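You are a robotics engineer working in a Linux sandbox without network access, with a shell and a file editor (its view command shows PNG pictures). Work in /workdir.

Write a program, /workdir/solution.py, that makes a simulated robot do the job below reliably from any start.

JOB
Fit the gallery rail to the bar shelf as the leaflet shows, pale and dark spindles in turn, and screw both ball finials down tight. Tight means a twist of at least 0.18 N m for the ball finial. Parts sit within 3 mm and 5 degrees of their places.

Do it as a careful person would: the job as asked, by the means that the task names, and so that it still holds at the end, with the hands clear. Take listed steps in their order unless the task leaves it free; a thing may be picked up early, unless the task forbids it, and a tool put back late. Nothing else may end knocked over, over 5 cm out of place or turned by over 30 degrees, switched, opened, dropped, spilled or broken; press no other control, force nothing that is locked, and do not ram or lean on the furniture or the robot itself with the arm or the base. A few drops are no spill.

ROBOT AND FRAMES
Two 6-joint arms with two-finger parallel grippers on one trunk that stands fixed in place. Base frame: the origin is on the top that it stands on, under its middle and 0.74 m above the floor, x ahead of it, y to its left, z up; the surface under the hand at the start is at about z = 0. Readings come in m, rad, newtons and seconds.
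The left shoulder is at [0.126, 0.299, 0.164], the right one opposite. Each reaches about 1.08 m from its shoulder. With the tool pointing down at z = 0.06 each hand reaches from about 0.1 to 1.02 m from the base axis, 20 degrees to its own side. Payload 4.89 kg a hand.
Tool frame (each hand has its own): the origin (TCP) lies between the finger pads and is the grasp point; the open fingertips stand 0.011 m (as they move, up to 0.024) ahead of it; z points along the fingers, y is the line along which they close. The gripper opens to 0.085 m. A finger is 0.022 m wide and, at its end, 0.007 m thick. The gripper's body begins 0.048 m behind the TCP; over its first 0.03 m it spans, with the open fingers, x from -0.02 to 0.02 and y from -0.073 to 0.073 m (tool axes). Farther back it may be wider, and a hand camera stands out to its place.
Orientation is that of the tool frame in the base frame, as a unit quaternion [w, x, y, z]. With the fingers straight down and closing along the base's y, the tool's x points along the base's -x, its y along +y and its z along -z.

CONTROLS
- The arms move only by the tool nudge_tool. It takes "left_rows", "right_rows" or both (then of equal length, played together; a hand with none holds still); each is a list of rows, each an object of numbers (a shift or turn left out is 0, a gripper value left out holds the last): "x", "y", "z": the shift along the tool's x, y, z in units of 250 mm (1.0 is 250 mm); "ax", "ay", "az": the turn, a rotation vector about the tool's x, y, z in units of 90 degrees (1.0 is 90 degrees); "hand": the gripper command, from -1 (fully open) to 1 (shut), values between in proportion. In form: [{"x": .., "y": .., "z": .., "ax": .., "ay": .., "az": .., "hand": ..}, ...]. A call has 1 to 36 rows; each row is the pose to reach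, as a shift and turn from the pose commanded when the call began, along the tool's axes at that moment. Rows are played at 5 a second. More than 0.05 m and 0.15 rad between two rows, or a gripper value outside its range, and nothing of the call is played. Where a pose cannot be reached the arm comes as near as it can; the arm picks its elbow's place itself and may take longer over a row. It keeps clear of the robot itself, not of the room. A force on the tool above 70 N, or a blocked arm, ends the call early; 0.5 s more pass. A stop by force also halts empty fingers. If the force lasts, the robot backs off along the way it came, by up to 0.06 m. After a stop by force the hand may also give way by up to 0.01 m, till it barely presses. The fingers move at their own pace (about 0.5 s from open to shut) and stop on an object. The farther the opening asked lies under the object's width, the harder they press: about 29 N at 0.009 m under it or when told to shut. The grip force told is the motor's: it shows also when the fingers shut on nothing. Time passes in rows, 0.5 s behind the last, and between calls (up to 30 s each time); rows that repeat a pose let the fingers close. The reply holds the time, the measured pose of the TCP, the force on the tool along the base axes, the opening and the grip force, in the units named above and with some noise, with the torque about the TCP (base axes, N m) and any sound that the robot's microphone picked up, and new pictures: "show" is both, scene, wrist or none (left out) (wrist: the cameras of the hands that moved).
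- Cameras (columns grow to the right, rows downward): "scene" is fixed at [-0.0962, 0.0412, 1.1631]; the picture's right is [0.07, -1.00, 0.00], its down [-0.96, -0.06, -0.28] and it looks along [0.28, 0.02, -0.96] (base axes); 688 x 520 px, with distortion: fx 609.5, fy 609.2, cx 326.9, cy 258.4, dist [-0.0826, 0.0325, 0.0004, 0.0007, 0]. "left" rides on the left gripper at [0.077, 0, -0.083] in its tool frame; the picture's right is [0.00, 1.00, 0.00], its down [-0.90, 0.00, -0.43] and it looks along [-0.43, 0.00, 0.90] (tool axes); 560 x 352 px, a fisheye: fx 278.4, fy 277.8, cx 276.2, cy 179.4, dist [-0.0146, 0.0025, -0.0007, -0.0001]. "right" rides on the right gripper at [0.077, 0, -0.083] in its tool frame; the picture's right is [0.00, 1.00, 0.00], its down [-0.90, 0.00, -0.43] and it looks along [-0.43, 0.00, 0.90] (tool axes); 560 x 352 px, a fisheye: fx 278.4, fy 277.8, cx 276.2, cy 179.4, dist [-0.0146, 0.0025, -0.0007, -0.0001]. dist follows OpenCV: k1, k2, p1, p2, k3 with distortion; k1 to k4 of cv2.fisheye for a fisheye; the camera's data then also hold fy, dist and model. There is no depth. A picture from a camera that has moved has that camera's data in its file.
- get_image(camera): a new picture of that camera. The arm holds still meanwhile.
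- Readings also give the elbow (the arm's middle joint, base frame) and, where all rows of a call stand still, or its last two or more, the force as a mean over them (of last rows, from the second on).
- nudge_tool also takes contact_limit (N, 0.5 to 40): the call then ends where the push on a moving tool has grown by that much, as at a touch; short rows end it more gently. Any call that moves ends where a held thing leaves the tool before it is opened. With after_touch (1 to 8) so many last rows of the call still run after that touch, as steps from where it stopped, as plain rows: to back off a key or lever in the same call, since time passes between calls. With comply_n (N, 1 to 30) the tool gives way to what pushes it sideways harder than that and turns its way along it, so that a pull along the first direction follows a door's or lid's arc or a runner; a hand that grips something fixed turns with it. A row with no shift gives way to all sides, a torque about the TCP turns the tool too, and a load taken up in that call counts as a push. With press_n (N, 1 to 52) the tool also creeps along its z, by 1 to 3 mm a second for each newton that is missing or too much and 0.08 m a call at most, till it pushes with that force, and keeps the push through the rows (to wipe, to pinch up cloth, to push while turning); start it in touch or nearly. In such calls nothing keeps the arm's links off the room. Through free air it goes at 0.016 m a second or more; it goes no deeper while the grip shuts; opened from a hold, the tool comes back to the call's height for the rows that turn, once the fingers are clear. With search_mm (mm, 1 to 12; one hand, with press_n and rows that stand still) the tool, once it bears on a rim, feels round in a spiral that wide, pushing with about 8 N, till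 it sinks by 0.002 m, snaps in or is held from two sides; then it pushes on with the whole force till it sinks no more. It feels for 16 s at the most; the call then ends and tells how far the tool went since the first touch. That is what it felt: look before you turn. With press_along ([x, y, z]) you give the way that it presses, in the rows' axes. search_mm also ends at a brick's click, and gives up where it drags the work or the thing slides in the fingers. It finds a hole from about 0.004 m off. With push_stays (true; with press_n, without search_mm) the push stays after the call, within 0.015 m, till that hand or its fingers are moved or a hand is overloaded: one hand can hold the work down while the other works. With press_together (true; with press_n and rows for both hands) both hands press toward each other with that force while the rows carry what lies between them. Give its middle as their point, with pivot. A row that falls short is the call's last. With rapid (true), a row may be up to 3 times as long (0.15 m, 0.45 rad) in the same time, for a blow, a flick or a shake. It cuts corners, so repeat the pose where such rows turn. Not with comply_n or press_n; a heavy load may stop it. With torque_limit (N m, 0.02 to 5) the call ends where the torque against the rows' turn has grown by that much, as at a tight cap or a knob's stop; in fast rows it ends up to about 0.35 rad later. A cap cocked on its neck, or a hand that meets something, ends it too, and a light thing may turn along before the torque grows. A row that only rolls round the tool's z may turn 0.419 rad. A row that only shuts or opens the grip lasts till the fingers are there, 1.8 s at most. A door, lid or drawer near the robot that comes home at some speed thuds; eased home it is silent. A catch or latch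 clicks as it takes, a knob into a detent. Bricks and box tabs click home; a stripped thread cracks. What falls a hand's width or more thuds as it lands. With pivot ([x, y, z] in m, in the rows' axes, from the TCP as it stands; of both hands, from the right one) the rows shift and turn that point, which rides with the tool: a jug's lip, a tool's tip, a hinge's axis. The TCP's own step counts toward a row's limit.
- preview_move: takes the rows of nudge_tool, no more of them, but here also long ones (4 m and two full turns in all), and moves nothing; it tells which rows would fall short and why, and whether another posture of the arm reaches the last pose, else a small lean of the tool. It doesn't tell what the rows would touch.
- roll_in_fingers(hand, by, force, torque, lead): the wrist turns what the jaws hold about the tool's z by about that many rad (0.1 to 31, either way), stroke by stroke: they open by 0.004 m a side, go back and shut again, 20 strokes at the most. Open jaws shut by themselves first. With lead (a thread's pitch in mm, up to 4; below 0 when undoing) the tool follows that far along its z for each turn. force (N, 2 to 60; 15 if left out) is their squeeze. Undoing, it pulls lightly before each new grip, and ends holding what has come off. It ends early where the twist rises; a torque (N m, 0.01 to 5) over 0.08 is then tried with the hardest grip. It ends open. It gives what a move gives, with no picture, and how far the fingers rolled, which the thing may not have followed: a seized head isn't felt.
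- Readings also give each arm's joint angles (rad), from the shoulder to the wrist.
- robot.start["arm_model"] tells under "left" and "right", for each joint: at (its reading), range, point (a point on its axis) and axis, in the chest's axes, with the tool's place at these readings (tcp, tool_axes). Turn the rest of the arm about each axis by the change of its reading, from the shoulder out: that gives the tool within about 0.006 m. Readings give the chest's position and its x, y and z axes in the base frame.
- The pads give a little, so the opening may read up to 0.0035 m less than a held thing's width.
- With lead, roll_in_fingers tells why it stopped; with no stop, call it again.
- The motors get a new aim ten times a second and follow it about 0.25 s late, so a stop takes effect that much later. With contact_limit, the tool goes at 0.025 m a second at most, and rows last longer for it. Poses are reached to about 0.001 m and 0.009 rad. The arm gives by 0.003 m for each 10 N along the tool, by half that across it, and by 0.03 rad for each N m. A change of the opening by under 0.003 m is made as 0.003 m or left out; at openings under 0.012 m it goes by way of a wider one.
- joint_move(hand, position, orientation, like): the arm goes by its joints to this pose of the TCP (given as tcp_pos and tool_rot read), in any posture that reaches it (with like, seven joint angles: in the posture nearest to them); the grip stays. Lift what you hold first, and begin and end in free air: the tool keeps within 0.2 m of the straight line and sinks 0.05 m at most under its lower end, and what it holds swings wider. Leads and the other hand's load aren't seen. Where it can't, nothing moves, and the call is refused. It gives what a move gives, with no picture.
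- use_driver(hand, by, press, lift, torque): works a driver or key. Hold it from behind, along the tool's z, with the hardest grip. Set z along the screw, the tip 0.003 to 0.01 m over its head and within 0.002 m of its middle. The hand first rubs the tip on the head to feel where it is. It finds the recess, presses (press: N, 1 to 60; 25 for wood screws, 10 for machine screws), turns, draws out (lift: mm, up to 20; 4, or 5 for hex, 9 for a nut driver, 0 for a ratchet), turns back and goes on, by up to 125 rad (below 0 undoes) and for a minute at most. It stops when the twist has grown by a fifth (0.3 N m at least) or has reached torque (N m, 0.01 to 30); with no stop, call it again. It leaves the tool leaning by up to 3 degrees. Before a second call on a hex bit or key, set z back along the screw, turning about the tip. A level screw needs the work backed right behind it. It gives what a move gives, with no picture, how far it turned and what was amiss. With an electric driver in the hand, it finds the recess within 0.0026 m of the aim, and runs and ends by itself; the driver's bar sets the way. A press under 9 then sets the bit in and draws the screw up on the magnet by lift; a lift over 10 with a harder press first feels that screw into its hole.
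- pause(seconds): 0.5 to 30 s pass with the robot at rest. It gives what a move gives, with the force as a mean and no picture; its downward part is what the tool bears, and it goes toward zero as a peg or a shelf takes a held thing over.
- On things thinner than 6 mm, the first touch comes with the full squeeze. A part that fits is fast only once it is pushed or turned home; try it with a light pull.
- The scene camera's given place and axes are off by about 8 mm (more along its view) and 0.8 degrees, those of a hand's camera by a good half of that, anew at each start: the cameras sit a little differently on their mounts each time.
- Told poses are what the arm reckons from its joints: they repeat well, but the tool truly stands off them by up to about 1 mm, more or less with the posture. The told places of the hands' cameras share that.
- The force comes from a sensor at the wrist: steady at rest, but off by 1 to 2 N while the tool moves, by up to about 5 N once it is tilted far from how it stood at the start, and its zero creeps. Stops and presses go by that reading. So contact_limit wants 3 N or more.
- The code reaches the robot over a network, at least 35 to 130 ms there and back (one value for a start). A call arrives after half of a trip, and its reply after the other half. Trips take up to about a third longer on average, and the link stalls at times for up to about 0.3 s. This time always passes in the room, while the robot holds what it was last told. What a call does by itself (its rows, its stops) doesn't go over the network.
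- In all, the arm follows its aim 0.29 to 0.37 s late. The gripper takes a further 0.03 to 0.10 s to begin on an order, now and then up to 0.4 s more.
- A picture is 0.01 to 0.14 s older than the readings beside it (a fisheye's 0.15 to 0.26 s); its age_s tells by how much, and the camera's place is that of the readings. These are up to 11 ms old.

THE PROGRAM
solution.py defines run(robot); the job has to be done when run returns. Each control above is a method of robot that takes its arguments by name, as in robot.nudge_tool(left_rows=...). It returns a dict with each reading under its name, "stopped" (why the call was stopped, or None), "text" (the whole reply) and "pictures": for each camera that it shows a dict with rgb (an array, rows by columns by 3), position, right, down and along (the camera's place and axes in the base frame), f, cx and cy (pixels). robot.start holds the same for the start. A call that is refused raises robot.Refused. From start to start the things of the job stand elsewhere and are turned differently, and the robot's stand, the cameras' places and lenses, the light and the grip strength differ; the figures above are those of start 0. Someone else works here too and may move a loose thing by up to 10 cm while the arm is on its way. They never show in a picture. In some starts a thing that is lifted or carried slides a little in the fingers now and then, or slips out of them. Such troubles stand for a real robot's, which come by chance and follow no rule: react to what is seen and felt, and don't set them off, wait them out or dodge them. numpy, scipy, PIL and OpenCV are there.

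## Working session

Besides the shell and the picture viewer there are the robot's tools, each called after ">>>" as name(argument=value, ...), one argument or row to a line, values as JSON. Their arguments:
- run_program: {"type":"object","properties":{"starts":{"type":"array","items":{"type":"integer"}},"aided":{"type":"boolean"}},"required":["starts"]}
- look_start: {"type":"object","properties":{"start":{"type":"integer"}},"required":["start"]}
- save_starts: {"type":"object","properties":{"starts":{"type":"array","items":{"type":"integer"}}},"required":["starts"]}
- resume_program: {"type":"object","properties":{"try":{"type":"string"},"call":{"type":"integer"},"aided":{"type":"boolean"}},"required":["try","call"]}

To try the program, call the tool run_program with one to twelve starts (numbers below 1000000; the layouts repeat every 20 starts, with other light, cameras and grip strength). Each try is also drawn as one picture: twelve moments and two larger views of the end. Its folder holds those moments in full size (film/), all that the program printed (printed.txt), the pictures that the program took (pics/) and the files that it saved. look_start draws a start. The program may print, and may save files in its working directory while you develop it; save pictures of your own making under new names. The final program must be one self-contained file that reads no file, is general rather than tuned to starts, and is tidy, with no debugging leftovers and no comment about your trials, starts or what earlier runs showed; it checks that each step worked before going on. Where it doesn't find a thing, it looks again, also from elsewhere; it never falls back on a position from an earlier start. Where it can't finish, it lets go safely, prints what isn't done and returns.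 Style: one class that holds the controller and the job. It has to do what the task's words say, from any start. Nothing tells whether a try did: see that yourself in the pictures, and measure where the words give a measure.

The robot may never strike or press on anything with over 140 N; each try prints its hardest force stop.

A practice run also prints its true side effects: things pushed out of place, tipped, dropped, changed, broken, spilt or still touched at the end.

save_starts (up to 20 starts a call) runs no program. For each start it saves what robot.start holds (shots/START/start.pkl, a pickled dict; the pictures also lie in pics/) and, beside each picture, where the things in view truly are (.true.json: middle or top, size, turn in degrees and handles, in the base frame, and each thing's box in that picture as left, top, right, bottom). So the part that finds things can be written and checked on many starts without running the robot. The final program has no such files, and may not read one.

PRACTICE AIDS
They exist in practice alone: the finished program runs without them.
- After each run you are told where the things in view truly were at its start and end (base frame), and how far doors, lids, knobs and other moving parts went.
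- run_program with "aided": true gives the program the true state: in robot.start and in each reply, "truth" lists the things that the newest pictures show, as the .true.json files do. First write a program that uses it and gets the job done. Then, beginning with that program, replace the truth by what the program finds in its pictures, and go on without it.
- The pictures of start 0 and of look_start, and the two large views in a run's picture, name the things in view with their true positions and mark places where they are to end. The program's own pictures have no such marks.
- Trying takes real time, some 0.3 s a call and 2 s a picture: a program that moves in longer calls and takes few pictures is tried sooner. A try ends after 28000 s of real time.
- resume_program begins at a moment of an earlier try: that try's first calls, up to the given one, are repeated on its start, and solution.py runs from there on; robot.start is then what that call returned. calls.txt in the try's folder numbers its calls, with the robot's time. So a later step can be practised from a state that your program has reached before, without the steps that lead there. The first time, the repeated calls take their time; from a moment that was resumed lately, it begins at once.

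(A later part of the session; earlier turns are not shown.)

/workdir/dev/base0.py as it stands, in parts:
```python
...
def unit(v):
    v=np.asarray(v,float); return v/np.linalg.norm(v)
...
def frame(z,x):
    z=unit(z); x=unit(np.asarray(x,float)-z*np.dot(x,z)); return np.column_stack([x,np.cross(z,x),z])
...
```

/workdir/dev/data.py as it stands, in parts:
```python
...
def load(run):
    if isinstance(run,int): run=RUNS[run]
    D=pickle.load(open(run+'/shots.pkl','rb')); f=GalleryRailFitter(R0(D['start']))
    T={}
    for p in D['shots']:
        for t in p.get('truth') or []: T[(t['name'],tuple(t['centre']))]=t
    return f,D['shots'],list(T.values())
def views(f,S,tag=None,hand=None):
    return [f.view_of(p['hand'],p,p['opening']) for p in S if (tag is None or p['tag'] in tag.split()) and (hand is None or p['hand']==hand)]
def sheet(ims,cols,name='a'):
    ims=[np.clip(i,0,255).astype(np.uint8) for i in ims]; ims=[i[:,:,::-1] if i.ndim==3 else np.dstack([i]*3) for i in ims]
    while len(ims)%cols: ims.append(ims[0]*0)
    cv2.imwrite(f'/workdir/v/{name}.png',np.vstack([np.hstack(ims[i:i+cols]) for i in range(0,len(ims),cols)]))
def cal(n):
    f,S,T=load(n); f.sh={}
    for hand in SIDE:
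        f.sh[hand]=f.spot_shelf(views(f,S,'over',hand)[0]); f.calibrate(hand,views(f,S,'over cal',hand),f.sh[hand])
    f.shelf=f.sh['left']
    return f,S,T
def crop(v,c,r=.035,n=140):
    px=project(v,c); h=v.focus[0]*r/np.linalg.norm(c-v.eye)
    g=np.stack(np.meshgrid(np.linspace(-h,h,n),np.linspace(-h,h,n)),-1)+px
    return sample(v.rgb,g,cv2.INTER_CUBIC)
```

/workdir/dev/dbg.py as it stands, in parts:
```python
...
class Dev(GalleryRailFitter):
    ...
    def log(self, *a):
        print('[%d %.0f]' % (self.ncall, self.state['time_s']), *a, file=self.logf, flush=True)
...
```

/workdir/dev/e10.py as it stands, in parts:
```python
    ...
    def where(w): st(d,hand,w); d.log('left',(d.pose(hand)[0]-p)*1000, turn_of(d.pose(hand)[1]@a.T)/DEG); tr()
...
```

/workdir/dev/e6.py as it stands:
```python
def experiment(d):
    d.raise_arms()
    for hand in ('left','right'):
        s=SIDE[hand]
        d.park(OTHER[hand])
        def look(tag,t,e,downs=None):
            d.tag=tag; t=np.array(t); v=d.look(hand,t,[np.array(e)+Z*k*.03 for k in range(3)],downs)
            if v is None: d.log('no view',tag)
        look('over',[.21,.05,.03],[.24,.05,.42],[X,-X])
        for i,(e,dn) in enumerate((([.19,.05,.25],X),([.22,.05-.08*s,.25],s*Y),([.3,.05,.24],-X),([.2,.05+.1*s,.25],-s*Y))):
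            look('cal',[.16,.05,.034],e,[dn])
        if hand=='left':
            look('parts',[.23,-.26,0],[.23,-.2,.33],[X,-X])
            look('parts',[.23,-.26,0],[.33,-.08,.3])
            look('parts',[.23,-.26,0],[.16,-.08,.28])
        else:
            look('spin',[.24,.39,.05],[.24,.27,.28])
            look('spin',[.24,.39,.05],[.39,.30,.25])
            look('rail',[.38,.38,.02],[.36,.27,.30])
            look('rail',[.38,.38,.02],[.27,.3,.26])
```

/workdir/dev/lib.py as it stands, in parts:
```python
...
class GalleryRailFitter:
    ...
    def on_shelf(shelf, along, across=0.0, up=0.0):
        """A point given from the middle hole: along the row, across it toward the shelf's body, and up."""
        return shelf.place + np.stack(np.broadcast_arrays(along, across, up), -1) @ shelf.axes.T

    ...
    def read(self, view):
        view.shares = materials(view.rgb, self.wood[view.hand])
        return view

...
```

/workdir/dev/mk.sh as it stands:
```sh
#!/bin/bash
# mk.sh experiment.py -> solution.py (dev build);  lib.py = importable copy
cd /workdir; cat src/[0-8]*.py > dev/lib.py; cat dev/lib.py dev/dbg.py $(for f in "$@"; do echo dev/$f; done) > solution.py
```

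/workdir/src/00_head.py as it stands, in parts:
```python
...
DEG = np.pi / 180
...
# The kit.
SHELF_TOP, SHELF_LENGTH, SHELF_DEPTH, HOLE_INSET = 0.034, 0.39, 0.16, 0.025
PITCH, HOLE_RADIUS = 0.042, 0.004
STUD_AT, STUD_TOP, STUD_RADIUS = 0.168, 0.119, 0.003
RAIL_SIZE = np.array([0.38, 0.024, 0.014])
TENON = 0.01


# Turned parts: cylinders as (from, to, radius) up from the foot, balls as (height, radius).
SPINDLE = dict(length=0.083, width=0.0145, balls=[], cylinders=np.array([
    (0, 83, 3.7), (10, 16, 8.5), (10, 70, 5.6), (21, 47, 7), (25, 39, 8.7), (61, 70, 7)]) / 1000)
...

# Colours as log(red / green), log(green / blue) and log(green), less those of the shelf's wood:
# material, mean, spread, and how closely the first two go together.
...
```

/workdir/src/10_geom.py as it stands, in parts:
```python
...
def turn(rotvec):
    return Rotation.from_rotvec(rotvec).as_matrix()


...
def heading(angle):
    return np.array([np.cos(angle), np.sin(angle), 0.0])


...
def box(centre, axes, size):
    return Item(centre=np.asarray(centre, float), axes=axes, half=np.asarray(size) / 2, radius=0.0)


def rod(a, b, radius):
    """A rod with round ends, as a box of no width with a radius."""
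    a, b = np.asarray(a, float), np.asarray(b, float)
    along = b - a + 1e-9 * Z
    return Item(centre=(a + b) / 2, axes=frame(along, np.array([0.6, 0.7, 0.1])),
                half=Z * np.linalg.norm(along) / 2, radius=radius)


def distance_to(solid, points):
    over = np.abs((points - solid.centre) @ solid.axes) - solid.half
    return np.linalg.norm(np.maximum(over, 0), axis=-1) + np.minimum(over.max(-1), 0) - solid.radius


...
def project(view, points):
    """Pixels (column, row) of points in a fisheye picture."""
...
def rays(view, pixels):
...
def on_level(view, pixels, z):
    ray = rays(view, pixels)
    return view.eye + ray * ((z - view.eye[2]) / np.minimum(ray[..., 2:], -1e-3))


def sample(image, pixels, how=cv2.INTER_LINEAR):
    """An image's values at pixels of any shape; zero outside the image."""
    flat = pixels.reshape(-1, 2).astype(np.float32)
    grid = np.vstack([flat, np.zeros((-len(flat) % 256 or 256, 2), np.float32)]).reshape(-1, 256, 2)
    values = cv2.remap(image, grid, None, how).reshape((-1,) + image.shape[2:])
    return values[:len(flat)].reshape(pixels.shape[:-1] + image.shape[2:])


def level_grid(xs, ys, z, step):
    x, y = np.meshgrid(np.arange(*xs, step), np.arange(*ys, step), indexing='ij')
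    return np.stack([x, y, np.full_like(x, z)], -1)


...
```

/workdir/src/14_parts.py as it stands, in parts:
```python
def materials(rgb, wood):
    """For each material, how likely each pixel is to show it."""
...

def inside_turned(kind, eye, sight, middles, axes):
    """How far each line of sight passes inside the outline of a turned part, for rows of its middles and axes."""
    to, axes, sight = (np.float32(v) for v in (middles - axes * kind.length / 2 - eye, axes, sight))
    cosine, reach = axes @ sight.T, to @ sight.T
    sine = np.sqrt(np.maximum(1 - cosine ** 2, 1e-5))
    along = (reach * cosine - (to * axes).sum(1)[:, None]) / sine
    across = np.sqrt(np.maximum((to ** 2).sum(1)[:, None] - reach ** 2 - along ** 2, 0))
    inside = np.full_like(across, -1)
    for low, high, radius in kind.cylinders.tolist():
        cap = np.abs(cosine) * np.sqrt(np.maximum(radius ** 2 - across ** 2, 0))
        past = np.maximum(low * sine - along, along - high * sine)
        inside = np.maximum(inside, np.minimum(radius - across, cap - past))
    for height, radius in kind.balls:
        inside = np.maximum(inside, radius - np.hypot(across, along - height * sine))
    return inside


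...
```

View /workdir/v/a.png

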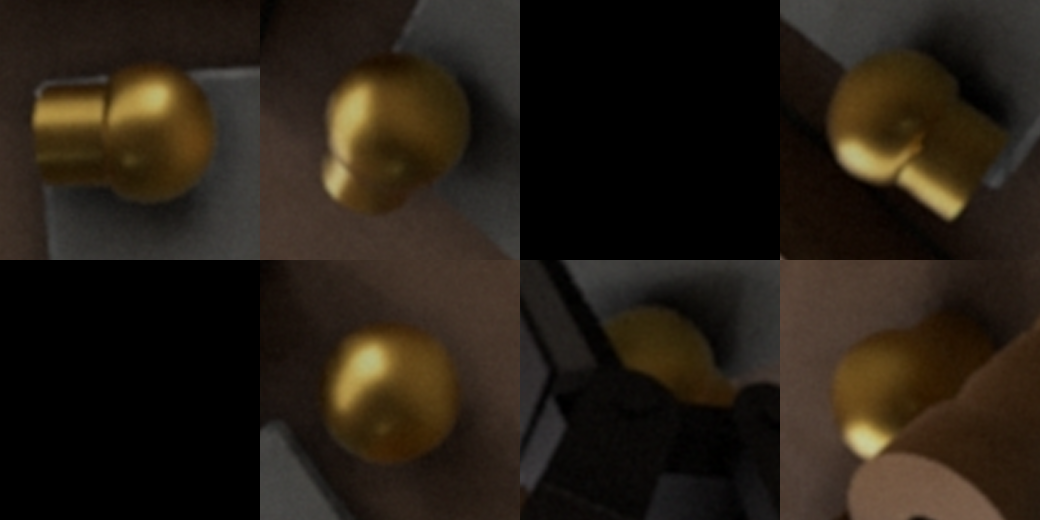

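```bash
cd /workdir && python - <<'EOF'
import re
s=open('src/00_head.py').read()
a=s.index('\n# Turned parts'); b=s.index('# Colours as')
s=s[:a]+'''# Turned parts have their axis along z: cylinders as (from, to, radius) up from the foot, balls as (height, radius).
# The rail is a box with its length along x.
SPINDLE = dict(length=0.083, width=0.0145, balls=[], cylinders=np.array([
    (0, 83, 3.7), (10, 16, 8.5), (10, 70, 5.6), (21, 47, 7), (25, 39, 8.7), (61, 70, 7)]) / 1000)
PALE = Item(name='pale spindle', material='pale', **SPINDLE)
DARK = Item(name='dark spindle', material='dark', **SPINDLE)
POST = Item(name='end post', material='wood', length=0.06, width=0.022, balls=[], cylinders=np.array([
    (0, 14, 11), (0, 60, 10), (46, 60, 11)]) / 1000)
FINIAL = Item(name='ball finial', material='brass', length=0.034, width=0.027, balls=[(0.0205, 0.0135)],
              cylinders=np.array([(0, 14, 10)]) / 1000)
RAIL = Item(name='hand rail', material='wood', length=0.38, width=0.024, half=np.array([0.19, 0.012, 0.007]))
SHELF = Item(name='bar shelf', material='wood', length=0.39, half=np.array([0.195, 0.08, 0.017]))

'''+s[b:]
s=s.replace("RAIL_SIZE = np.array([0.38, 0.024, 0.014])\n","").replace("SHELF_TOP, SHELF_LENGTH, SHELF_DEPTH, HOLE_INSET = 0.034, 0.39, 0.16, 0.025","SHELF_TOP, HOLE_INSET = 0.034, 0.025")
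open('src/00_head.py','w').write(s)
s=open('src/14_parts.py').read()
s=s[:s.index('def inside_turned')]+'''def part_at(kind, middle, axes):
    return Item(kind=kind, middle=middle, axes=axes)


def upright(axis):
    """Axes for a turned part with this axis."""
    return frame(axis, np.array([0.6, 0.7, 0.1]))


def inside(kind, middles, axes, eye, sight):
    """How far each line of sight passes inside a part's outline, for rows of its middles and axes."""
    if hasattr(kind, 'half'):
        local = sight @ axes
        moment = np.abs(np.cross(np.einsum('ni,nij->nj', eye - middles, axes)[:, None], local))
        span = np.abs(local) @ np.abs(np.cross(np.eye(3), kind.half))
        return ((span - moment) / np.sqrt(np.maximum(1 - local ** 2, 1e-6))).min(-1)
    to, axes, sight = (np.float32(v) for v in (middles - axes[..., 2] * kind.length / 2 - eye, axes[..., 2], sight))
    cosine, reach = axes @ sight.T, to @ sight.T
    sine = np.sqrt(np.maximum(1 - cosine ** 2, 1e-5))
    along = (reach * cosine - (to * axes).sum(1)[:, None]) / sine
    across = np.sqrt(np.maximum((to ** 2).sum(1)[:, None] - reach ** 2 - along ** 2, 0))
    depth = np.full_like(across, -1)
    for low, high, radius in kind.cylinders.tolist():
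        cap = np.abs(cosine) * np.sqrt(np.maximum(radius ** 2 - across ** 2, 0))
        past = np.maximum(low * sine - along, along - high * sine)
        depth = np.maximum(depth, np.minimum(radius - across, cap - past))
    for height, radius in kind.balls:
        depth = np.maximum(depth, radius - np.hypot(across, along - height * sine))
    return depth


def inside_part(part, eye, sight):
    return inside(part.kind, part.middle[None], part.axes[None], eye, sight)[0]


def lowest(kind, axes):
    """How far a part with these axes reaches below its middle."""
    if hasattr(kind, 'half'):
        return np.abs(axes[..., 2, :]) @ kind.half
    up, level = axes[..., 2, 2], np.hypot(axes[..., 0, 2], axes[..., 1, 2])
    drops = [radius * level - (height - kind.length / 2) * up for *ends, radius in kind.cylinders for height in ends]
    return np.max(drops + [radius - (height - kind.length / 2) * up for height, radius in kind.balls], 0)


def evidence(view, part, margin, step, known, anyhow=False):
    """Lines of sight, this far apart, in and round a part's outline: how much each shows its material, and counts.

    Known parts that hide it, or that are of the same material, say nothing. With anyhow, it may be turned any way.
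    """
    to, radius = part.middle - view.eye, part.kind.length * 0.6 + margin
    offsets = level_grid((-radius, radius), (-radius, radius), 0, step).reshape(-1, 3)
    sight = unit(to + offsets[np.linalg.norm(offsets, axis=1) < radius] @ frame(to, view.axes[:, 0]).T)
    if not anyhow:
        sight = sight[inside_part(part, view.eye, sight) > -margin]
    pixels = project(view, view.eye + sight)
    share, counts = sample(view.shares[part.kind.material], pixels), sample(view.free, pixels) > 0.99
    for other in known:
        hides = other.kind is not SHELF and np.linalg.norm(other.middle - view.eye) < np.linalg.norm(to)
        mute = (hides & (share < 0.5)) | ((other.kind.material == part.kind.material) & (share > 0.3))
        if np.any(mute):
            counts &= ~(mute & (inside_part(other, view.eye, sight) > -0.0012))
    return Item(eye=view.eye, sight=sight[counts], share=share[counts], step=step)


def soft(depth, blur):
    return 0.5 + 0.5 * np.tanh(depth / blur)


def settle(part, samples, blurs, free=np.ones(6)):
    """Moves a part till its outline covers what the pictures show of its material.

    Free tells, for the shifts along the base's axes and the turns about its own, which may change.
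    """
    kind, middle, axes = part.kind, part.middle, part.axes
    levers = np.array([0.012, 0.19, 0.19]) if kind is RAIL else np.full(3, kind.length / 2)
    probes = np.vstack([np.zeros(6), np.diag(free)]) * 1e-4
    swings = turn(probes[:, 3:] / levers)
    for blur in blurs:
        normal, pull = np.eye(6) * 0.5, np.zeros(6)
        for seen in samples:
            cover = soft(inside(kind, middle + probes[:, :3], axes @ swings, seen.eye, seen.sight), blur)
            slopes = (cover[1:] - cover[0]) * 1e4 * seen.step
            normal += slopes @ slopes.T
            pull += slopes @ (seen.share - cover[0]) * seen.step * 1000
        step = np.clip(np.linalg.solve(normal, pull), -3, 3) / 1000
        middle, axes = middle + step[:3], axes @ turn(step[3:] / levers)
    return part_at(kind, middle, axes)


def gain(parts, samples, blur):
    """How well each of these poses of a part explains the pictures: the area of its material covered, less the rest."""
    middles, axes = np.array([part.middle for part in parts]), np.array([part.axes for part in parts])
    return sum(soft(inside(parts[0].kind, middles, axes, seen.eye, seen.sight), blur) @ (2 * seen.share - 1)
               * seen.step ** 2 for seen in samples)


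def match(part, samples):
    """The share of a part's outline that its material fills, less what spills over: 1 at best."""
    filled = room = 0
    for seen in samples:
        depth = inside_part(part, seen.eye, seen.sight)
        filled += seen.share[depth > 0.001].sum() - seen.share[(depth < -0.0015) & (depth > -0.005)].sum()
        room += np.sum(depth > 0.001)
    return filled / (room + 100)


def any_way_round(kind, near):
    """Guesses for a turned part at a point, pointing all ways."""
    guesses = []
    for tilt, count in ((0, 1), (30, 6), (60, 9), (90, 16), (120, 9), (150, 6), (180, 1)):
        for yaw, slide in product(np.arange(count) * 2 * np.pi / count, (-0.25, 0, 0.25)):
            axes = upright(heading(yaw) * np.sin(tilt * DEG) + Z * np.cos(tilt * DEG))
            middle = near + slide * kind.length * axes[:, 2]
            guesses.append(part_at(kind, np.append(middle[:2], max(middle[2], lowest(kind, axes))), axes))
    return guesses


def fit_part(guesses, views, known):
    """The pose of a part that best explains the pictures, from the best few of some guesses, with its match."""
    kind = guesses[0].kind
    centre = part_at(kind, np.mean([guess.middle for guess in guesses], 0), guesses[0].axes)
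    step = np.clip(kind.length / 28, 0.0012, 0.003)
    coarse = [evidence(view, centre, 0.02, step, known, kind is not RAIL) for view in views]
    tried = []
    for i in np.argsort(-gain(guesses, coarse, 0.002)):
        if len(tried) < 5 and all(guesses[i].axes[:, 2] @ other.axes[:, 2] < 0.85 for other in tried):
            tried.append(guesses[i])
    tried = [settle(part, coarse, [0.003] * 4 + [0.0015] * 4) for part in tried]
    if kind in (PALE, DARK, FINIAL):
        tried += [settle(part_at(kind, part.middle, part.axes * [1, -1, -1]), coarse, [0.0015] * 4) for part in tried]
    best = tried[np.argmax(gain(tried, coarse, 0.001))]
    fine = [evidence(view, best, 0.008, 0.0015 if kind is RAIL else 0.0008, known) for view in views]
    best = settle(best, fine, [0.001] * 4 + [0.0006] * 4)
    best.match = match(best, fine)
    return best


def best_patch(level, grid, template, yaws):
    """Where a map on a level grid best shows a pattern, given as weights over (along, across): (score, place, axes)."""
    step = grid[1, 0, 0] - grid[0, 0, 0]
    offsets = level_grid((-0.23, 0.23), (-0.23, 0.23), 0, step)
    best = (-np.inf,)
    for yaw in yaws:
        axes = turn(yaw * Z)
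        weights = np.float32(template(*np.moveaxis(np.abs(offsets @ axes) * np.sign(offsets @ axes), -1, 0)[:2]))
        weights /= np.where(weights > 0, weights[weights > 0].sum(), -weights[weights < 0].sum())
        score = cv2.filter2D(np.float32(level), -1, weights, borderType=cv2.BORDER_CONSTANT)
        if score.max() > best[0]:
            best = (score.max(), grid.reshape(-1, 3)[score.argmax()], axes)
    return best


def outlined(half, border=0.012):
    """The pattern of a rectangle against its surroundings."""
    def template(along, across):
        out = np.maximum(np.abs(along) - half[0], np.abs(across) - half[1])
        return (out < 0) * 2.0 - (out < border)
    return template
'''
s=s.replace("*np.moveaxis(np.abs(offsets @ axes) * np.sign(offsets @ axes), -1, 0)[:2]","offsets @ axes[:, 0], offsets @ axes[:, 1]")
s=s.replace("    if kind in (PALE, DARK, FINIAL):","    if kind is not RAIL and kind is not POST:")
open('src/14_parts.py','w').write(s)
EOF
cat > src/40_find.py <<'EOF'

    # ------------------------------------------------------------ finding the parts

    def shares(self, view):
        if not hasattr(view, 'shares'):
            view.shares = materials(view.rgb, self.wood[view.hand])
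        return view.shares

    def agreed(self, views, material, grid, known=(), blur=0.0):
        """How much the views together show a material at these points, and how many of them see each point."""
        total, count = np.zeros((2,) + grid.shape[:-1])
        for view in views:
            pixels, share = project(view, grid), self.shares(view)[material]
            if blur:
                share = cv2.GaussianBlur(share, (0, 0), blur * view.focus[0] / view.eye[2])
            seen = sample(view.free, pixels) > 0.99
            for part in known:
                seen[seen] = inside_part(part, view.eye, unit(grid[seen] - view.eye)) < -0.002
            total, count = total + sample(share, pixels) * seen, count + seen
        return total / np.maximum(count, 1), count

    def detect(self, kind, views, centre, radius, known, count):
        """Up to so many turned parts of a kind, other than the known ones, within a square round a point."""
        grid = np.stack([level_grid((-radius, radius), (-radius, radius), z, 0.004)
                         for z in (0.01, 0.022, 0.035, 0.048, 0.06)]) + centre * [1, 1, 0]
        alike = [part for part in known if part.kind.material == kind.material]
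        share, seen = self.agreed(views, kind.material, grid, alike, 0.003)
        score = share * seen / (seen + 0.3) * (seen >= 2)
        level, score = score.argmax(0), cv2.GaussianBlur(score.max(0), (0, 0), 1)
        peaks = np.argwhere((score > 0.4) & (score == cv2.dilate(score, np.ones((7, 7)))))
        found = []
        for i, j in sorted(peaks, key=lambda at: -score[tuple(at)])[:count + 8]:
            near = grid[level[i, j], i, j]
            if len(found) < count and all(distance_to(solid_of(part), near) > 0.006 for part in found):
                part = fit_part(any_way_round(kind, near), views, known + found)
                self.tried.append(part)
                if part.match > 0.5:
                    found.append(part)
        return found

    def detect_rail(self, views, centre, radius, known):
        grid = level_grid((-radius, radius), (-radius, radius), 0.022, 0.004) + centre * [1, 1, 0]
        wood = self.agreed(views, 'wood', grid, [part for part in known if part.kind.material == 'wood'])[0]
        score, place, axes = best_patch(wood, grid, outlined(RAIL.half), np.arange(0, 180, 2) * DEG)
        self.score = score
        if score < 0.25:
            return []
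        guesses = [part_at(RAIL, place + up * Z, axes @ turn(roll * DEG * X))
                   for roll in (-45, 0, 45, 90) for up in (-0.012, -0.006, 0, 0.008)]
        rail = fit_part(guesses, views, known)
        self.tried.append(rail)
        return [rail] if rail.match > 0.5 else []

    def shelf_body(self):
        return part_at(SHELF, self.on_shelf(self.shelf, 0, SHELF.half[1] - HOLE_INSET, -SHELF.half[2]), self.shelf.axes)
EOF
cat >> src/14_parts.py <<'EOF'


def solid_of(part):
    if hasattr(part.kind, 'half'):
        return box(part.middle, part.axes, 2 * part.kind.half)
    radius = max([*part.kind.cylinders[:, 2], *(radius for _, radius in part.kind.balls)])
    end = part.axes[:, 2] * (part.kind.length / 2 - radius * 0.7)
    return rod(part.middle - end, part.middle + end, radius)
EOF
dev/mk.sh e6.py; cd dev; cat > t.py <<'EOF'
from data import *
import time,sys
def rep(K,F,T,f):
    s=''
    for t in [t for t in T if t['name']==K.name]:
        p=min(F,key=lambda p:np.linalg.norm(p.middle-t['centre']),default=None)
        if p is None: s+=' | none'; continue
        z=p.axes[2,2]; tilt=np.arccos(abs(z) if K is POST or K is RAIL else z)/DEG
        s+=' | %s %.0f %.0f %.0f t%d/%d m%.2f'%(K.name.split()[-1][0],*((p.middle-t['centre'])*1000),tilt,t['tilt'],p.match)
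    return s+str([round(float(p.match),2) for p in f.tried if p.match<=.5])
if __name__=='__main__':
  for n in range(20):
    f,S,T=cal(n); s='%d'%n; t0=time.time(); sh=f.shelf_body()
    if sys.argv[1]=='r':
      V=views(f,S,'parts'); known=[sh]
      for K in (POST,FINIAL):
        f.tried=[]; F=f.detect(K,V,np.array([.23,-.28,0]),.19,known,2); known=known+F; s+=rep(K,F,T,f)
    else:
      V=views(f,S,'spin rail'); known=[sh]; f.tried=[]
      F=f.detect_rail(V,np.array([.38,.38,0]),.3,known); s+=' %.2f'%f.score+rep(RAIL,F,T,f); known+=F
      if sys.argv[1]=='s':
        for K,c in ((PALE,4),(DARK,3)):
          f.tried=[]; F=f.detect(K,V,np.array([.25,.38,0]),.16,known,c); known=known+F; s+=rep(K,F,T,f)
    print(s,'%.1fs'%(time.time()-t0))
EOF
python t.py r > ../v/r.txt & python t.py l > ../v/l.txt; wait; cat ../v/r.txt ../v/l.txt
```

```text
0 | p -0 -1 1 t1/0 m0.86 | p 0 -1 1 t0/0 m0.92[] | f 0 -1 1 t71/81 m0.86 | f 0 -0 0 t6/0 m0.86[] 0.9s
1 | p 1 1 0 t1/0 m0.92 | p -0 2 1 t0/0 m0.89[] | f 0 1 -1 t74/81 m0.89 | f -0 1 2 t84/81 m0.77[] 0.7s
2 | p -1 2 5 t88/90 m0.86 | p -1 2 2 t3/0 m0.90[] | f 0 2 1 t79/81 m0.83 | f -1 1 1 t12/0 m0.86[] 0.7s
3 | p 1 -1 2 t1/0 m0.88 | p 3 2 3 t21/20 m0.69[] | f 1 -1 1 t75/78 m0.85 | f 1 0 4 t75/81 m0.76[] 0.7s
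4 | p 0 2 1 t5/0 m0.81 | p 1 1 2 t0/0 m0.92[] | f 1 1 0 t78/81 m0.89 | f 0 1 -0 t64/81 m0.88[] 0.5s
5 | p -0 -0 4 t81/90 m0.92 | p 0 2 -1 t86/86 m0.88[] | f 0 0 -1 t67/79 m0.90 | f 1 1 -1 t115/113 m0.81[] 0.7s
6 | p 0 -0 2 t2/0 m0.93 | p 1 2 1 t89/87 m0.90[] | f 1 0 2 t139/81 m0.81 | f -0 0 1 t80/81 m0.84[] 0.7s
7 | p 0 1 1 t89/90 m0.88 | p 0 0 0 t0/0 m0.92[] | f 1 -0 -1 t64/81 m0.88 | f 0 0 -0 t78/80 m0.87[] 0.8s
8 | p -2 2 3 t83/90 m0.89 | p -1 -0 2 t0/0 m0.88[] | f -1 -1 -1 t12/0 m0.86 | f -1 -2 -0 t77/81 m0.92[] 0.9s
9 | p 1 0 3 t0/0 m0.88 | p 0 -1 2 t1/0 m0.82[] | f 0 -1 1 t80/81 m0.91 | f -0 -1 1 t4/0 m0.91[] 0.5s
10 | p 1 1 1 t0/0 m0.91 | p 1 -0 -1 t0/0 m0.84[] | f 0 1 -1 t77/81 m0.88 | f 1 -0 -0 t78/81 m0.93[] 0.8s
11 | p 0 -0 1 t0/0 m0.93 | p 0 -1 1 t1/0 m0.85[] | f -1 -1 -1 t122/117 m0.82 | f 0 -0 -1 t7/0 m0.89[] 0.8s
12 | p -1 -0 2 t0/0 m0.94 | p 0 0 3 t1/0 m0.91[] | f -1 -1 1 t86/90 m0.92 | f 0 -1 -0 t113/113 m0.84[] 1.1s
13 | p 1 1 1 t2/0 m0.89 | p 1 -0 1 t0/0 m0.90[] | f 1 -0 -2 t68/78 m0.87 | f 0 0 1 t77/81 m0.81[] 1.0s
14 | p 0 2 4 t2/0 m0.89 | p 1 3 2 t86/90 m0.88[] | f 0 0 -2 t10/0 m0.88 | f 1 -0 -1 t76/81 m0.93[] 0.9s
15 | p 1 1 -2 t87/86 m0.89 | p 0 1 1 t87/90 m0.87[] | f 0 -1 -2 t11/0 m0.86 | f 1 -1 -0 t4/0 m0.89[] 1.0s
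16 | p 1 -0 -0 t0/0 m0.92 | p -0 -1 3 t0/0 m0.85[] | f 1 -0 1 t69/81 m0.87 | f 0 -0 -0 t77/81 m0.89[] 0.5s
17 | p 1 0 1 t2/0 m0.92 | p -0 2 3 t89/90 m0.90[] | f -1 -0 5 t159/162 m0.74 | f 0 -1 3 t79/81 m0.74[] 0.5s
18 | p -1 -2 2 t88/90 m0.92 | p -0 -1 -1 t0/0 m0.93[] | f -0 -2 -1 t78/81 m0.86 | f -0 -1 0 t103/81 m0.83[] 0.6s
19 | p -0 1 1 t0/0 m0.92 | p -1 2 3 t88/90 m0.89[] | f -0 2 0 t69/80 m0.89 | f -1 -0 -1 t121/81 m0.81[] 0.6s
0 0.68 | r -1 -1 1 t2/3 m0.89[] 0.9s
1 0.64 | r -0 -1 0 t5/2 m0.86[] 0.7s
2 0.55 | r 1 -1 -1 t2/0 m0.79[] 0.9s
3 0.63 | r 1 4 0 t2/0 m0.88[] 0.8s
4 0.57 | r 0 0 1 t88/90 m0.82[] 0.9s
5 0.64 | r 0 -0 -1 t8/0 m0.80[] 0.8s
6 0.57 | r 2 -0 -3 t2/0 m0.77[] 0.8s
7 0.70 | r -1 -2 2 t84/90 m0.93[] 0.8s
8 0.60 | r 0 -1 0 t2/0 m0.86[] 0.8s
9 0.65 | r 0 -1 1 t0/0 m0.91[] 0.8s
10 0.65 | r 1 0 2 t5/0 m0.90[] 0.9s
11 0.55 | r 1 -2 -1 t4/0 m0.79[] 0.8s
12 0.63 | r -1 -2 0 t5/0 m0.86[] 0.7s
13 0.66 | r 0 -1 1 t0/0 m0.91[] 0.7s
14 0.66 | r -0 -0 2 t10/0 m0.91[] 0.7s
15 0.61 | r 1 0 0 t4/0 m0.82[] 0.6s
16 0.67 | r 1 -1 1 t4/3 m0.89[] 1.1s
17 0.72 | r -1 -1 1 t17/25 m0.96[] 0.8s
18 0.51 | r 1 -1 -3 t8/3 m0.76[] 0.7s
19 0.58 | r 1 -2 -5 t1/0 m0.80[] 0.6s
```

```bash
cd /workdir/dev; python t.py s | cut -d'|' -f3- | sed 's/ | s/;/g; s/\/0 / /g' | head -20
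cat > t1.py <<'EOF'
from data import *
f,S,T=load('/workdir/runs/020_start405')
print([(p['tag'],p['hand'][0]) for p in S])
ims=[]
for v in views(f,S,'over')[1:9]:
    ims.append(crop(v,v.place+v.tool@[0,0,.025],.045,300))
sheet(ims,4)
EOF
python t1.py
```

```text
 s -1 1 2 t3 m0.86; 0 -0 3 t4 m0.86; -0 -0 3 t2 m0.89; -0 0 2 t1 m0.88[]; -1 2 -2 t7 m0.71; -1 2 -3 t6 m0.67; -1 2 -5 t5 m0.60[] 1.4s
 s -1 0 -0 t1 m0.91; -1 0 0 t1 m0.87; -1 -0 -0 t0 m0.92; -0 -0 0 t1 m0.91[]; -0 1 -4 t4 m0.73; -0 1 -6 t3 m0.65; -1 1 -7 t3 m0.56[0.42] 1.4s
 s 1 2 1 t1 m0.82; 1 1 2 t2 m0.84; 0 1 2 t0 m0.88; 0 1 1 t1 m0.86[]; 1 3 -3 t5 m0.67; 0 3 -6 t4 m0.65; -0 3 -6 t4 m0.57[0.43] 1.5s
 s -0 0 3 t2 m0.84; 1 -1 3 t3 m0.83; 0 -0 2 t2 m0.88; 0 -0 2 t1 m0.87[]; -1 2 -2 t7 m0.70; -1 2 -4 t6 m0.61; -1 2 -6 t5 m0.56[] 1.4s
 s -1 1 1 t2 m0.85; -0 -0 2 t2 m0.83; 0 -0 2 t1 m0.89; -0 0 1 t1 m0.87[]; -1 1 -1 t5 m0.76; -1 2 -3 t4 m0.74; -1 1 -4 t4 m0.72[] 1.4s
 s -1 0 1 t3 m0.80; -0 -0 1 t2 m0.85; 0 0 1 t1 m0.85; -0 0 0 t1 m0.84[]; -5 -50 -4 t4 m0.72; 0 0 -4 t4 m0.72; -0 1 -5 t4 m0.69[0.47] 1.5s
 s 1 0 1 t2 m0.84; -0 0 2 t2 m0.85; 0 0 2 t2 m0.87; 0 1 2 t3 m0.81[]; -0 1 -4 t4 m0.65; -0 1 -5 t3 m0.59; -1 0 -3 t2 m0.65[0.23, 0.22, 0.24, 0.21, 0.19, 0.15, 0.15, 0.28] 2.3s
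 s -1 -0 1 t2 m0.84; 1 -0 2 t2 m0.85; 0 -0 2 t1 m0.85; 0 0 1 t0 m0.88[]; -3 -48 -5 t5 m0.67; -0 2 -5 t5 m0.67; -1 1 -6 t5 m0.63[0.42] 1.4s
 s -0 0 0 t1 m0.91; 0 -0 0 t1 m0.87; -0 -0 -0 t0 m0.92; 0 -0 0 t0 m0.91[]; -0 1 -4 t4 m0.74; 0 1 -6 t3 m0.67; 0 1 -7 t2 m0.58[0.34] 1.5s
 s 0 0 0 t1 m0.83; 1 -1 1 t2 m0.85; 1 0 1 t0 m0.84; 0 1 0 t1 m0.82[]; -1 2 -3 t6 m0.70; -0 2 -5 t6 m0.63; -0 2 -8 t6 m0.56[0.45] 1.5s
 s 1 1 1 t2 m0.86; 1 0 2 t2 m0.83; 1 -0 1 t1 m0.87; 1 0 0 t0 m0.88[]; 2 -0 -3 t3 m0.68; 1 1 -4 t5 m0.67; 1 1 -5 t4 m0.60[] 1.5s
 s 1 -0 1 t3 m0.84; 2 -1 2 t2 m0.83; 2 -1 2 t1 m0.86; 1 -1 2 t1 m0.88[]; 1 1 -2 t6 m0.71; 1 1 -4 t6 m0.69; 0 1 -6 t4 m0.64[] 1.4s
 s -0 -0 -0 t1 m0.90; -0 -0 -0 t0 m0.84; -0 -1 -0 t0 m0.91; 0 -1 0 t0 m0.90[]; 0 1 -4 t4 m0.76; 0 1 -6 t3 m0.69; 0 0 -8 t2 m0.56[0.41] 1.4s
 s -0 -0 -0 t1 m0.88; -0 -0 1 t1 m0.86; -0 -0 -0 t0 m0.91; 0 -0 0 t1 m0.89[]; -0 1 -5 t4 m0.72; 0 1 -6 t4 m0.64; -0 1 -8 t3 m0.54[0.44] 1.5s
 s 1 1 1 t3 m0.86; 2 0 3 t3 m0.83; 1 0 3 t1 m0.85; 1 1 1 t0 m0.86[]; 2 -47 -4 t5 m0.68; 0 3 -4 t5 m0.68; 0 2 -5 t5 m0.64[-0.16] 1.6s
 s 0 2 1 t1 m0.85; 0 0 2 t2 m0.84; 0 1 1 t1 m0.89; -0 1 1 t1 m0.90[]; 1 2 -2 t5 m0.75; -0 2 -5 t4 m0.68; -2 52 -5 t4 m0.68[0.35] 1.6s
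 s 1 1 1 t3 m0.85; 1 -0 1 t2 m0.85; 1 -1 1 t2 m0.86; 1 -0 1 t0 m0.89[]; 1 1 -3 t6 m0.71; 1 1 -4 t4 m0.62; 0 1 -6 t4 m0.63[] 1.5s
 s 0 0 2 t2 m0.90; -0 0 1 t1 m0.87; -0 0 1 t0 m0.91; -0 -0 1 t1 m0.90[]; 0 1 -3 t4 m0.74; 0 1 -5 t3 m0.67; -1 1 -6 t3 m0.59[0.42] 1.5s
 s 1 -0 0 t1 m0.85; 0 -1 1 t1 m0.82; 0 -1 0 t1 m0.89; 0 -1 1 t1 m0.87[]; 1 1 -4 t4 m0.75; 0 1 -5 t3 m0.69; 1 51 -5 t3 m0.69[0.42] 1.5s
 s -1 -1 0 t2 m0.84; 1 -2 1 t4 m0.85; -1 -1 1 t1 m0.86; -1 -1 0 t1 m0.88[]; -0 1 -1 t6 m0.70; -0 1 -5 t4 m0.65; -1 1 -7 t4 m0.62[0.43] 1.5s
[('over', 'r'), ('cal', 'r'), ('cal', 'r'), ('cal', 'r'), ('cal', 'r'), ('lifted', 'r'), ('over', 'r'), ('lifted', 'r'), ('over', 'r'), ('lifted', 'r'), ('over', 'r'), ('lifted', 'r'), ('over', 'r'), ('lifted', 'r'), ('over', 'r'), ('lifted', 'r'), ('over', 'r'), ('lifted', 'r'), ('over', 'r')]
```

View /workdir/v/a.png

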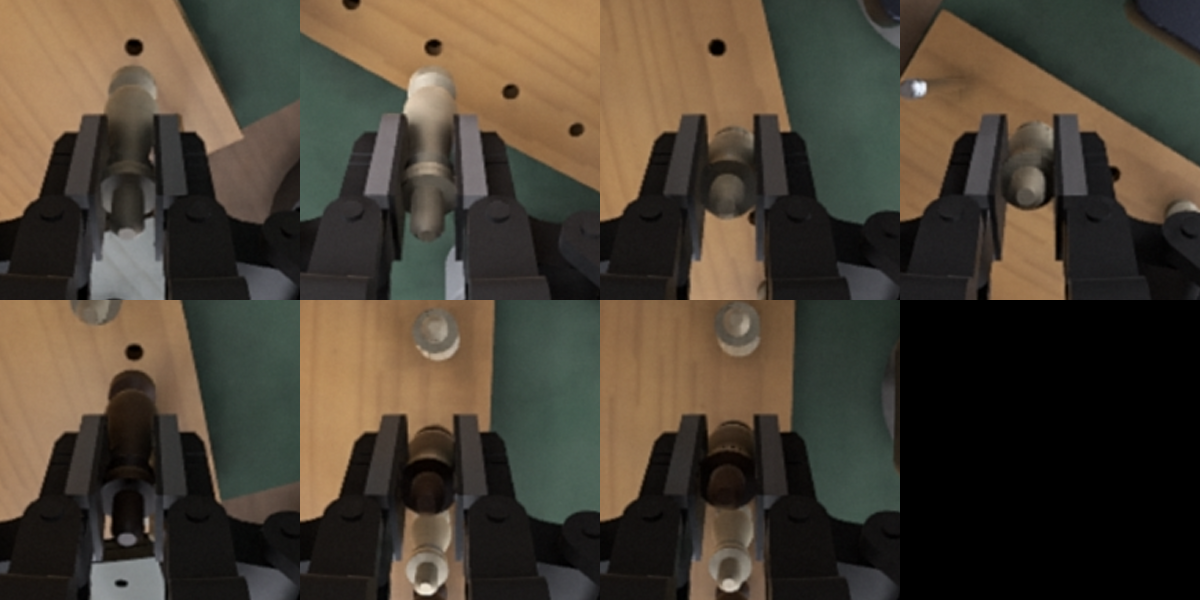

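```bash
cd /workdir/dev; cat > t1.py <<'EOF'
from data import *
ims=[]
for n in (1,9,14):
    f,S,T=cal(n)
    P=[part_at(DARK if 'dark' in t['name'] else PALE,np.array(t['centre'])-[0,0,.0005],np.eye(3)) for t in T if 'spindle' in t['name'] and 'block' not in t['name']]
    c=np.mean([p.middle for p in P],0)
    for v in views(f,S,'spin rail')[1:3]:
        sh=f.shares(v); px=project(v,c); h=v.focus[0]*.1/np.linalg.norm(c-v.eye); N=400
        g=np.stack(np.meshgrid(np.linspace(-h,h,N),np.linspace(-h*.7,h*.7,280)),-1)+px
        rgb=sample(v.rgb,g,cv2.INTER_CUBIC)*1.5; m=np.dstack([sample(sh[k],g) for k in('dark','pale','table')])*[255,255,120]
        r=rays(v,g.reshape(-1,2))
        for p in P:
            e=cv2.Canny(np.uint8(inside_part(p,v.eye,r).reshape(280,N)>0)*255,50,100)>0; m[e]=255
        ims+=[rgb,m]
sheet(ims,4)
EOF
python t1.py
```

```text
(no output)
```

View /workdir/v/a.png

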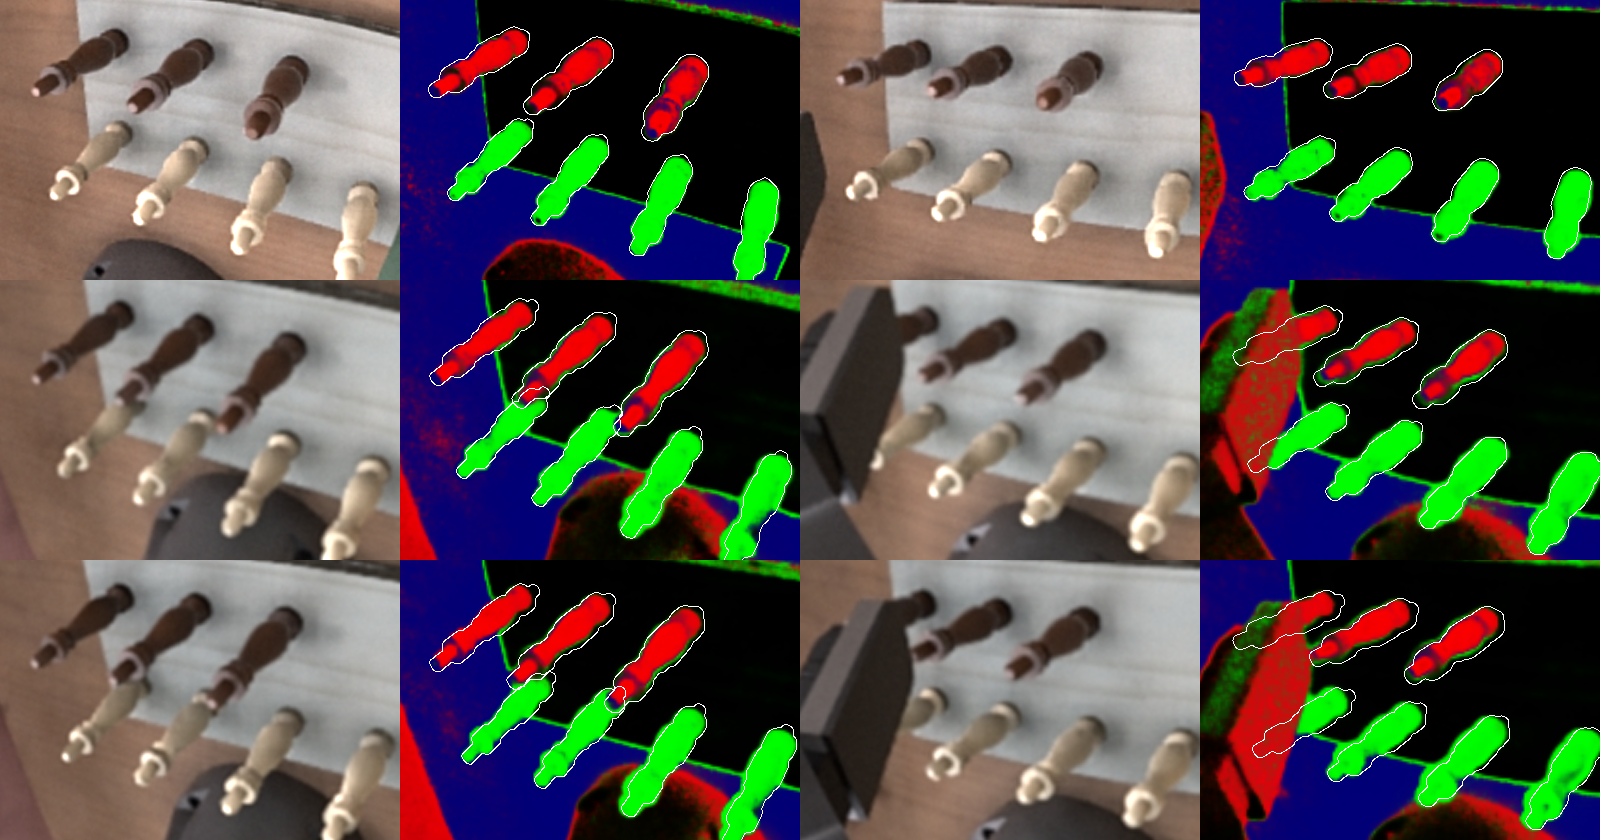

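```bash
cd /workdir/dev; cat > t1.py <<'EOF'
from data import *
A={'dark':[],'table':[],'finger':[]}
for n in range(20):
    f,S,T=cal(n)
    P=[part_at(DARK,np.array(t['centre'])-[0,0,.0005],np.eye(3)) for t in T if 'dark' in t['name']]
    for v in views(f,S,'spin rail'):
        sm=cv2.GaussianBlur(v.rgb,(0,0),.6)+6; r,g,b=np.moveaxis(np.log(sm/(f.wood[v.hand]+6)),-1,0); F=np.dstack([r-g,g-b,g])
        px=np.stack(np.meshgrid(np.arange(560),np.arange(352)),-1).reshape(-1,2); ry=rays(v,px)
        m=np.zeros(len(px),bool)
        for p in P: m|=inside_part(p,v.eye,ry)>.0013
        m=m.reshape(352,560)&(v.free>.99); A['dark'].append(F[m])
        q=on_level(v,px,0).reshape(352,560,3); A['table'].append(F[(q[...,0]>.1)&(q[...,0]<.55)&(q[...,1]>.2)&(q[...,1]<.6)&(f.shares(v)['table']>.3)&(v.free>.99)][::40])
        A['finger'].append(F[(cv2.dilate(v.free,np.ones((15,15)))<.5)&(np.hypot(*(px-v.middle).T).reshape(352,560)<250)][::20])
im=np.full((500,1000,3),255,np.uint8)
for k,c in (('table',(0,0,255)),('finger',(0,160,0)),('dark',(255,0,0))):
    a=np.vstack(A[k]); a=a[np.random.permutation(len(a))[:9000]]; print(k,a.mean(0),a.std(0))
    for o,(x,y) in enumerate((((a[:,0]+.4)*800,(a[:,1]+.55)*800),((a[:,0]+.4)*800,(a[:,2]+2.2)*200))):
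        im[np.clip(499-y,0,499).astype(int),np.clip(x,0,499).astype(int)+500*o]=c
sheet([im],1)
EOF
python t1.py
```

```text
table [-0.0314 -0.191  -0.5641] [0.0239 0.0307 0.2083]
finger [-0.1748 -0.3396 -1.1967] [0.0854 0.0868 0.5432]
dark [-0.0183 -0.2217 -1.2723] [0.09   0.0804 0.373 ]
```

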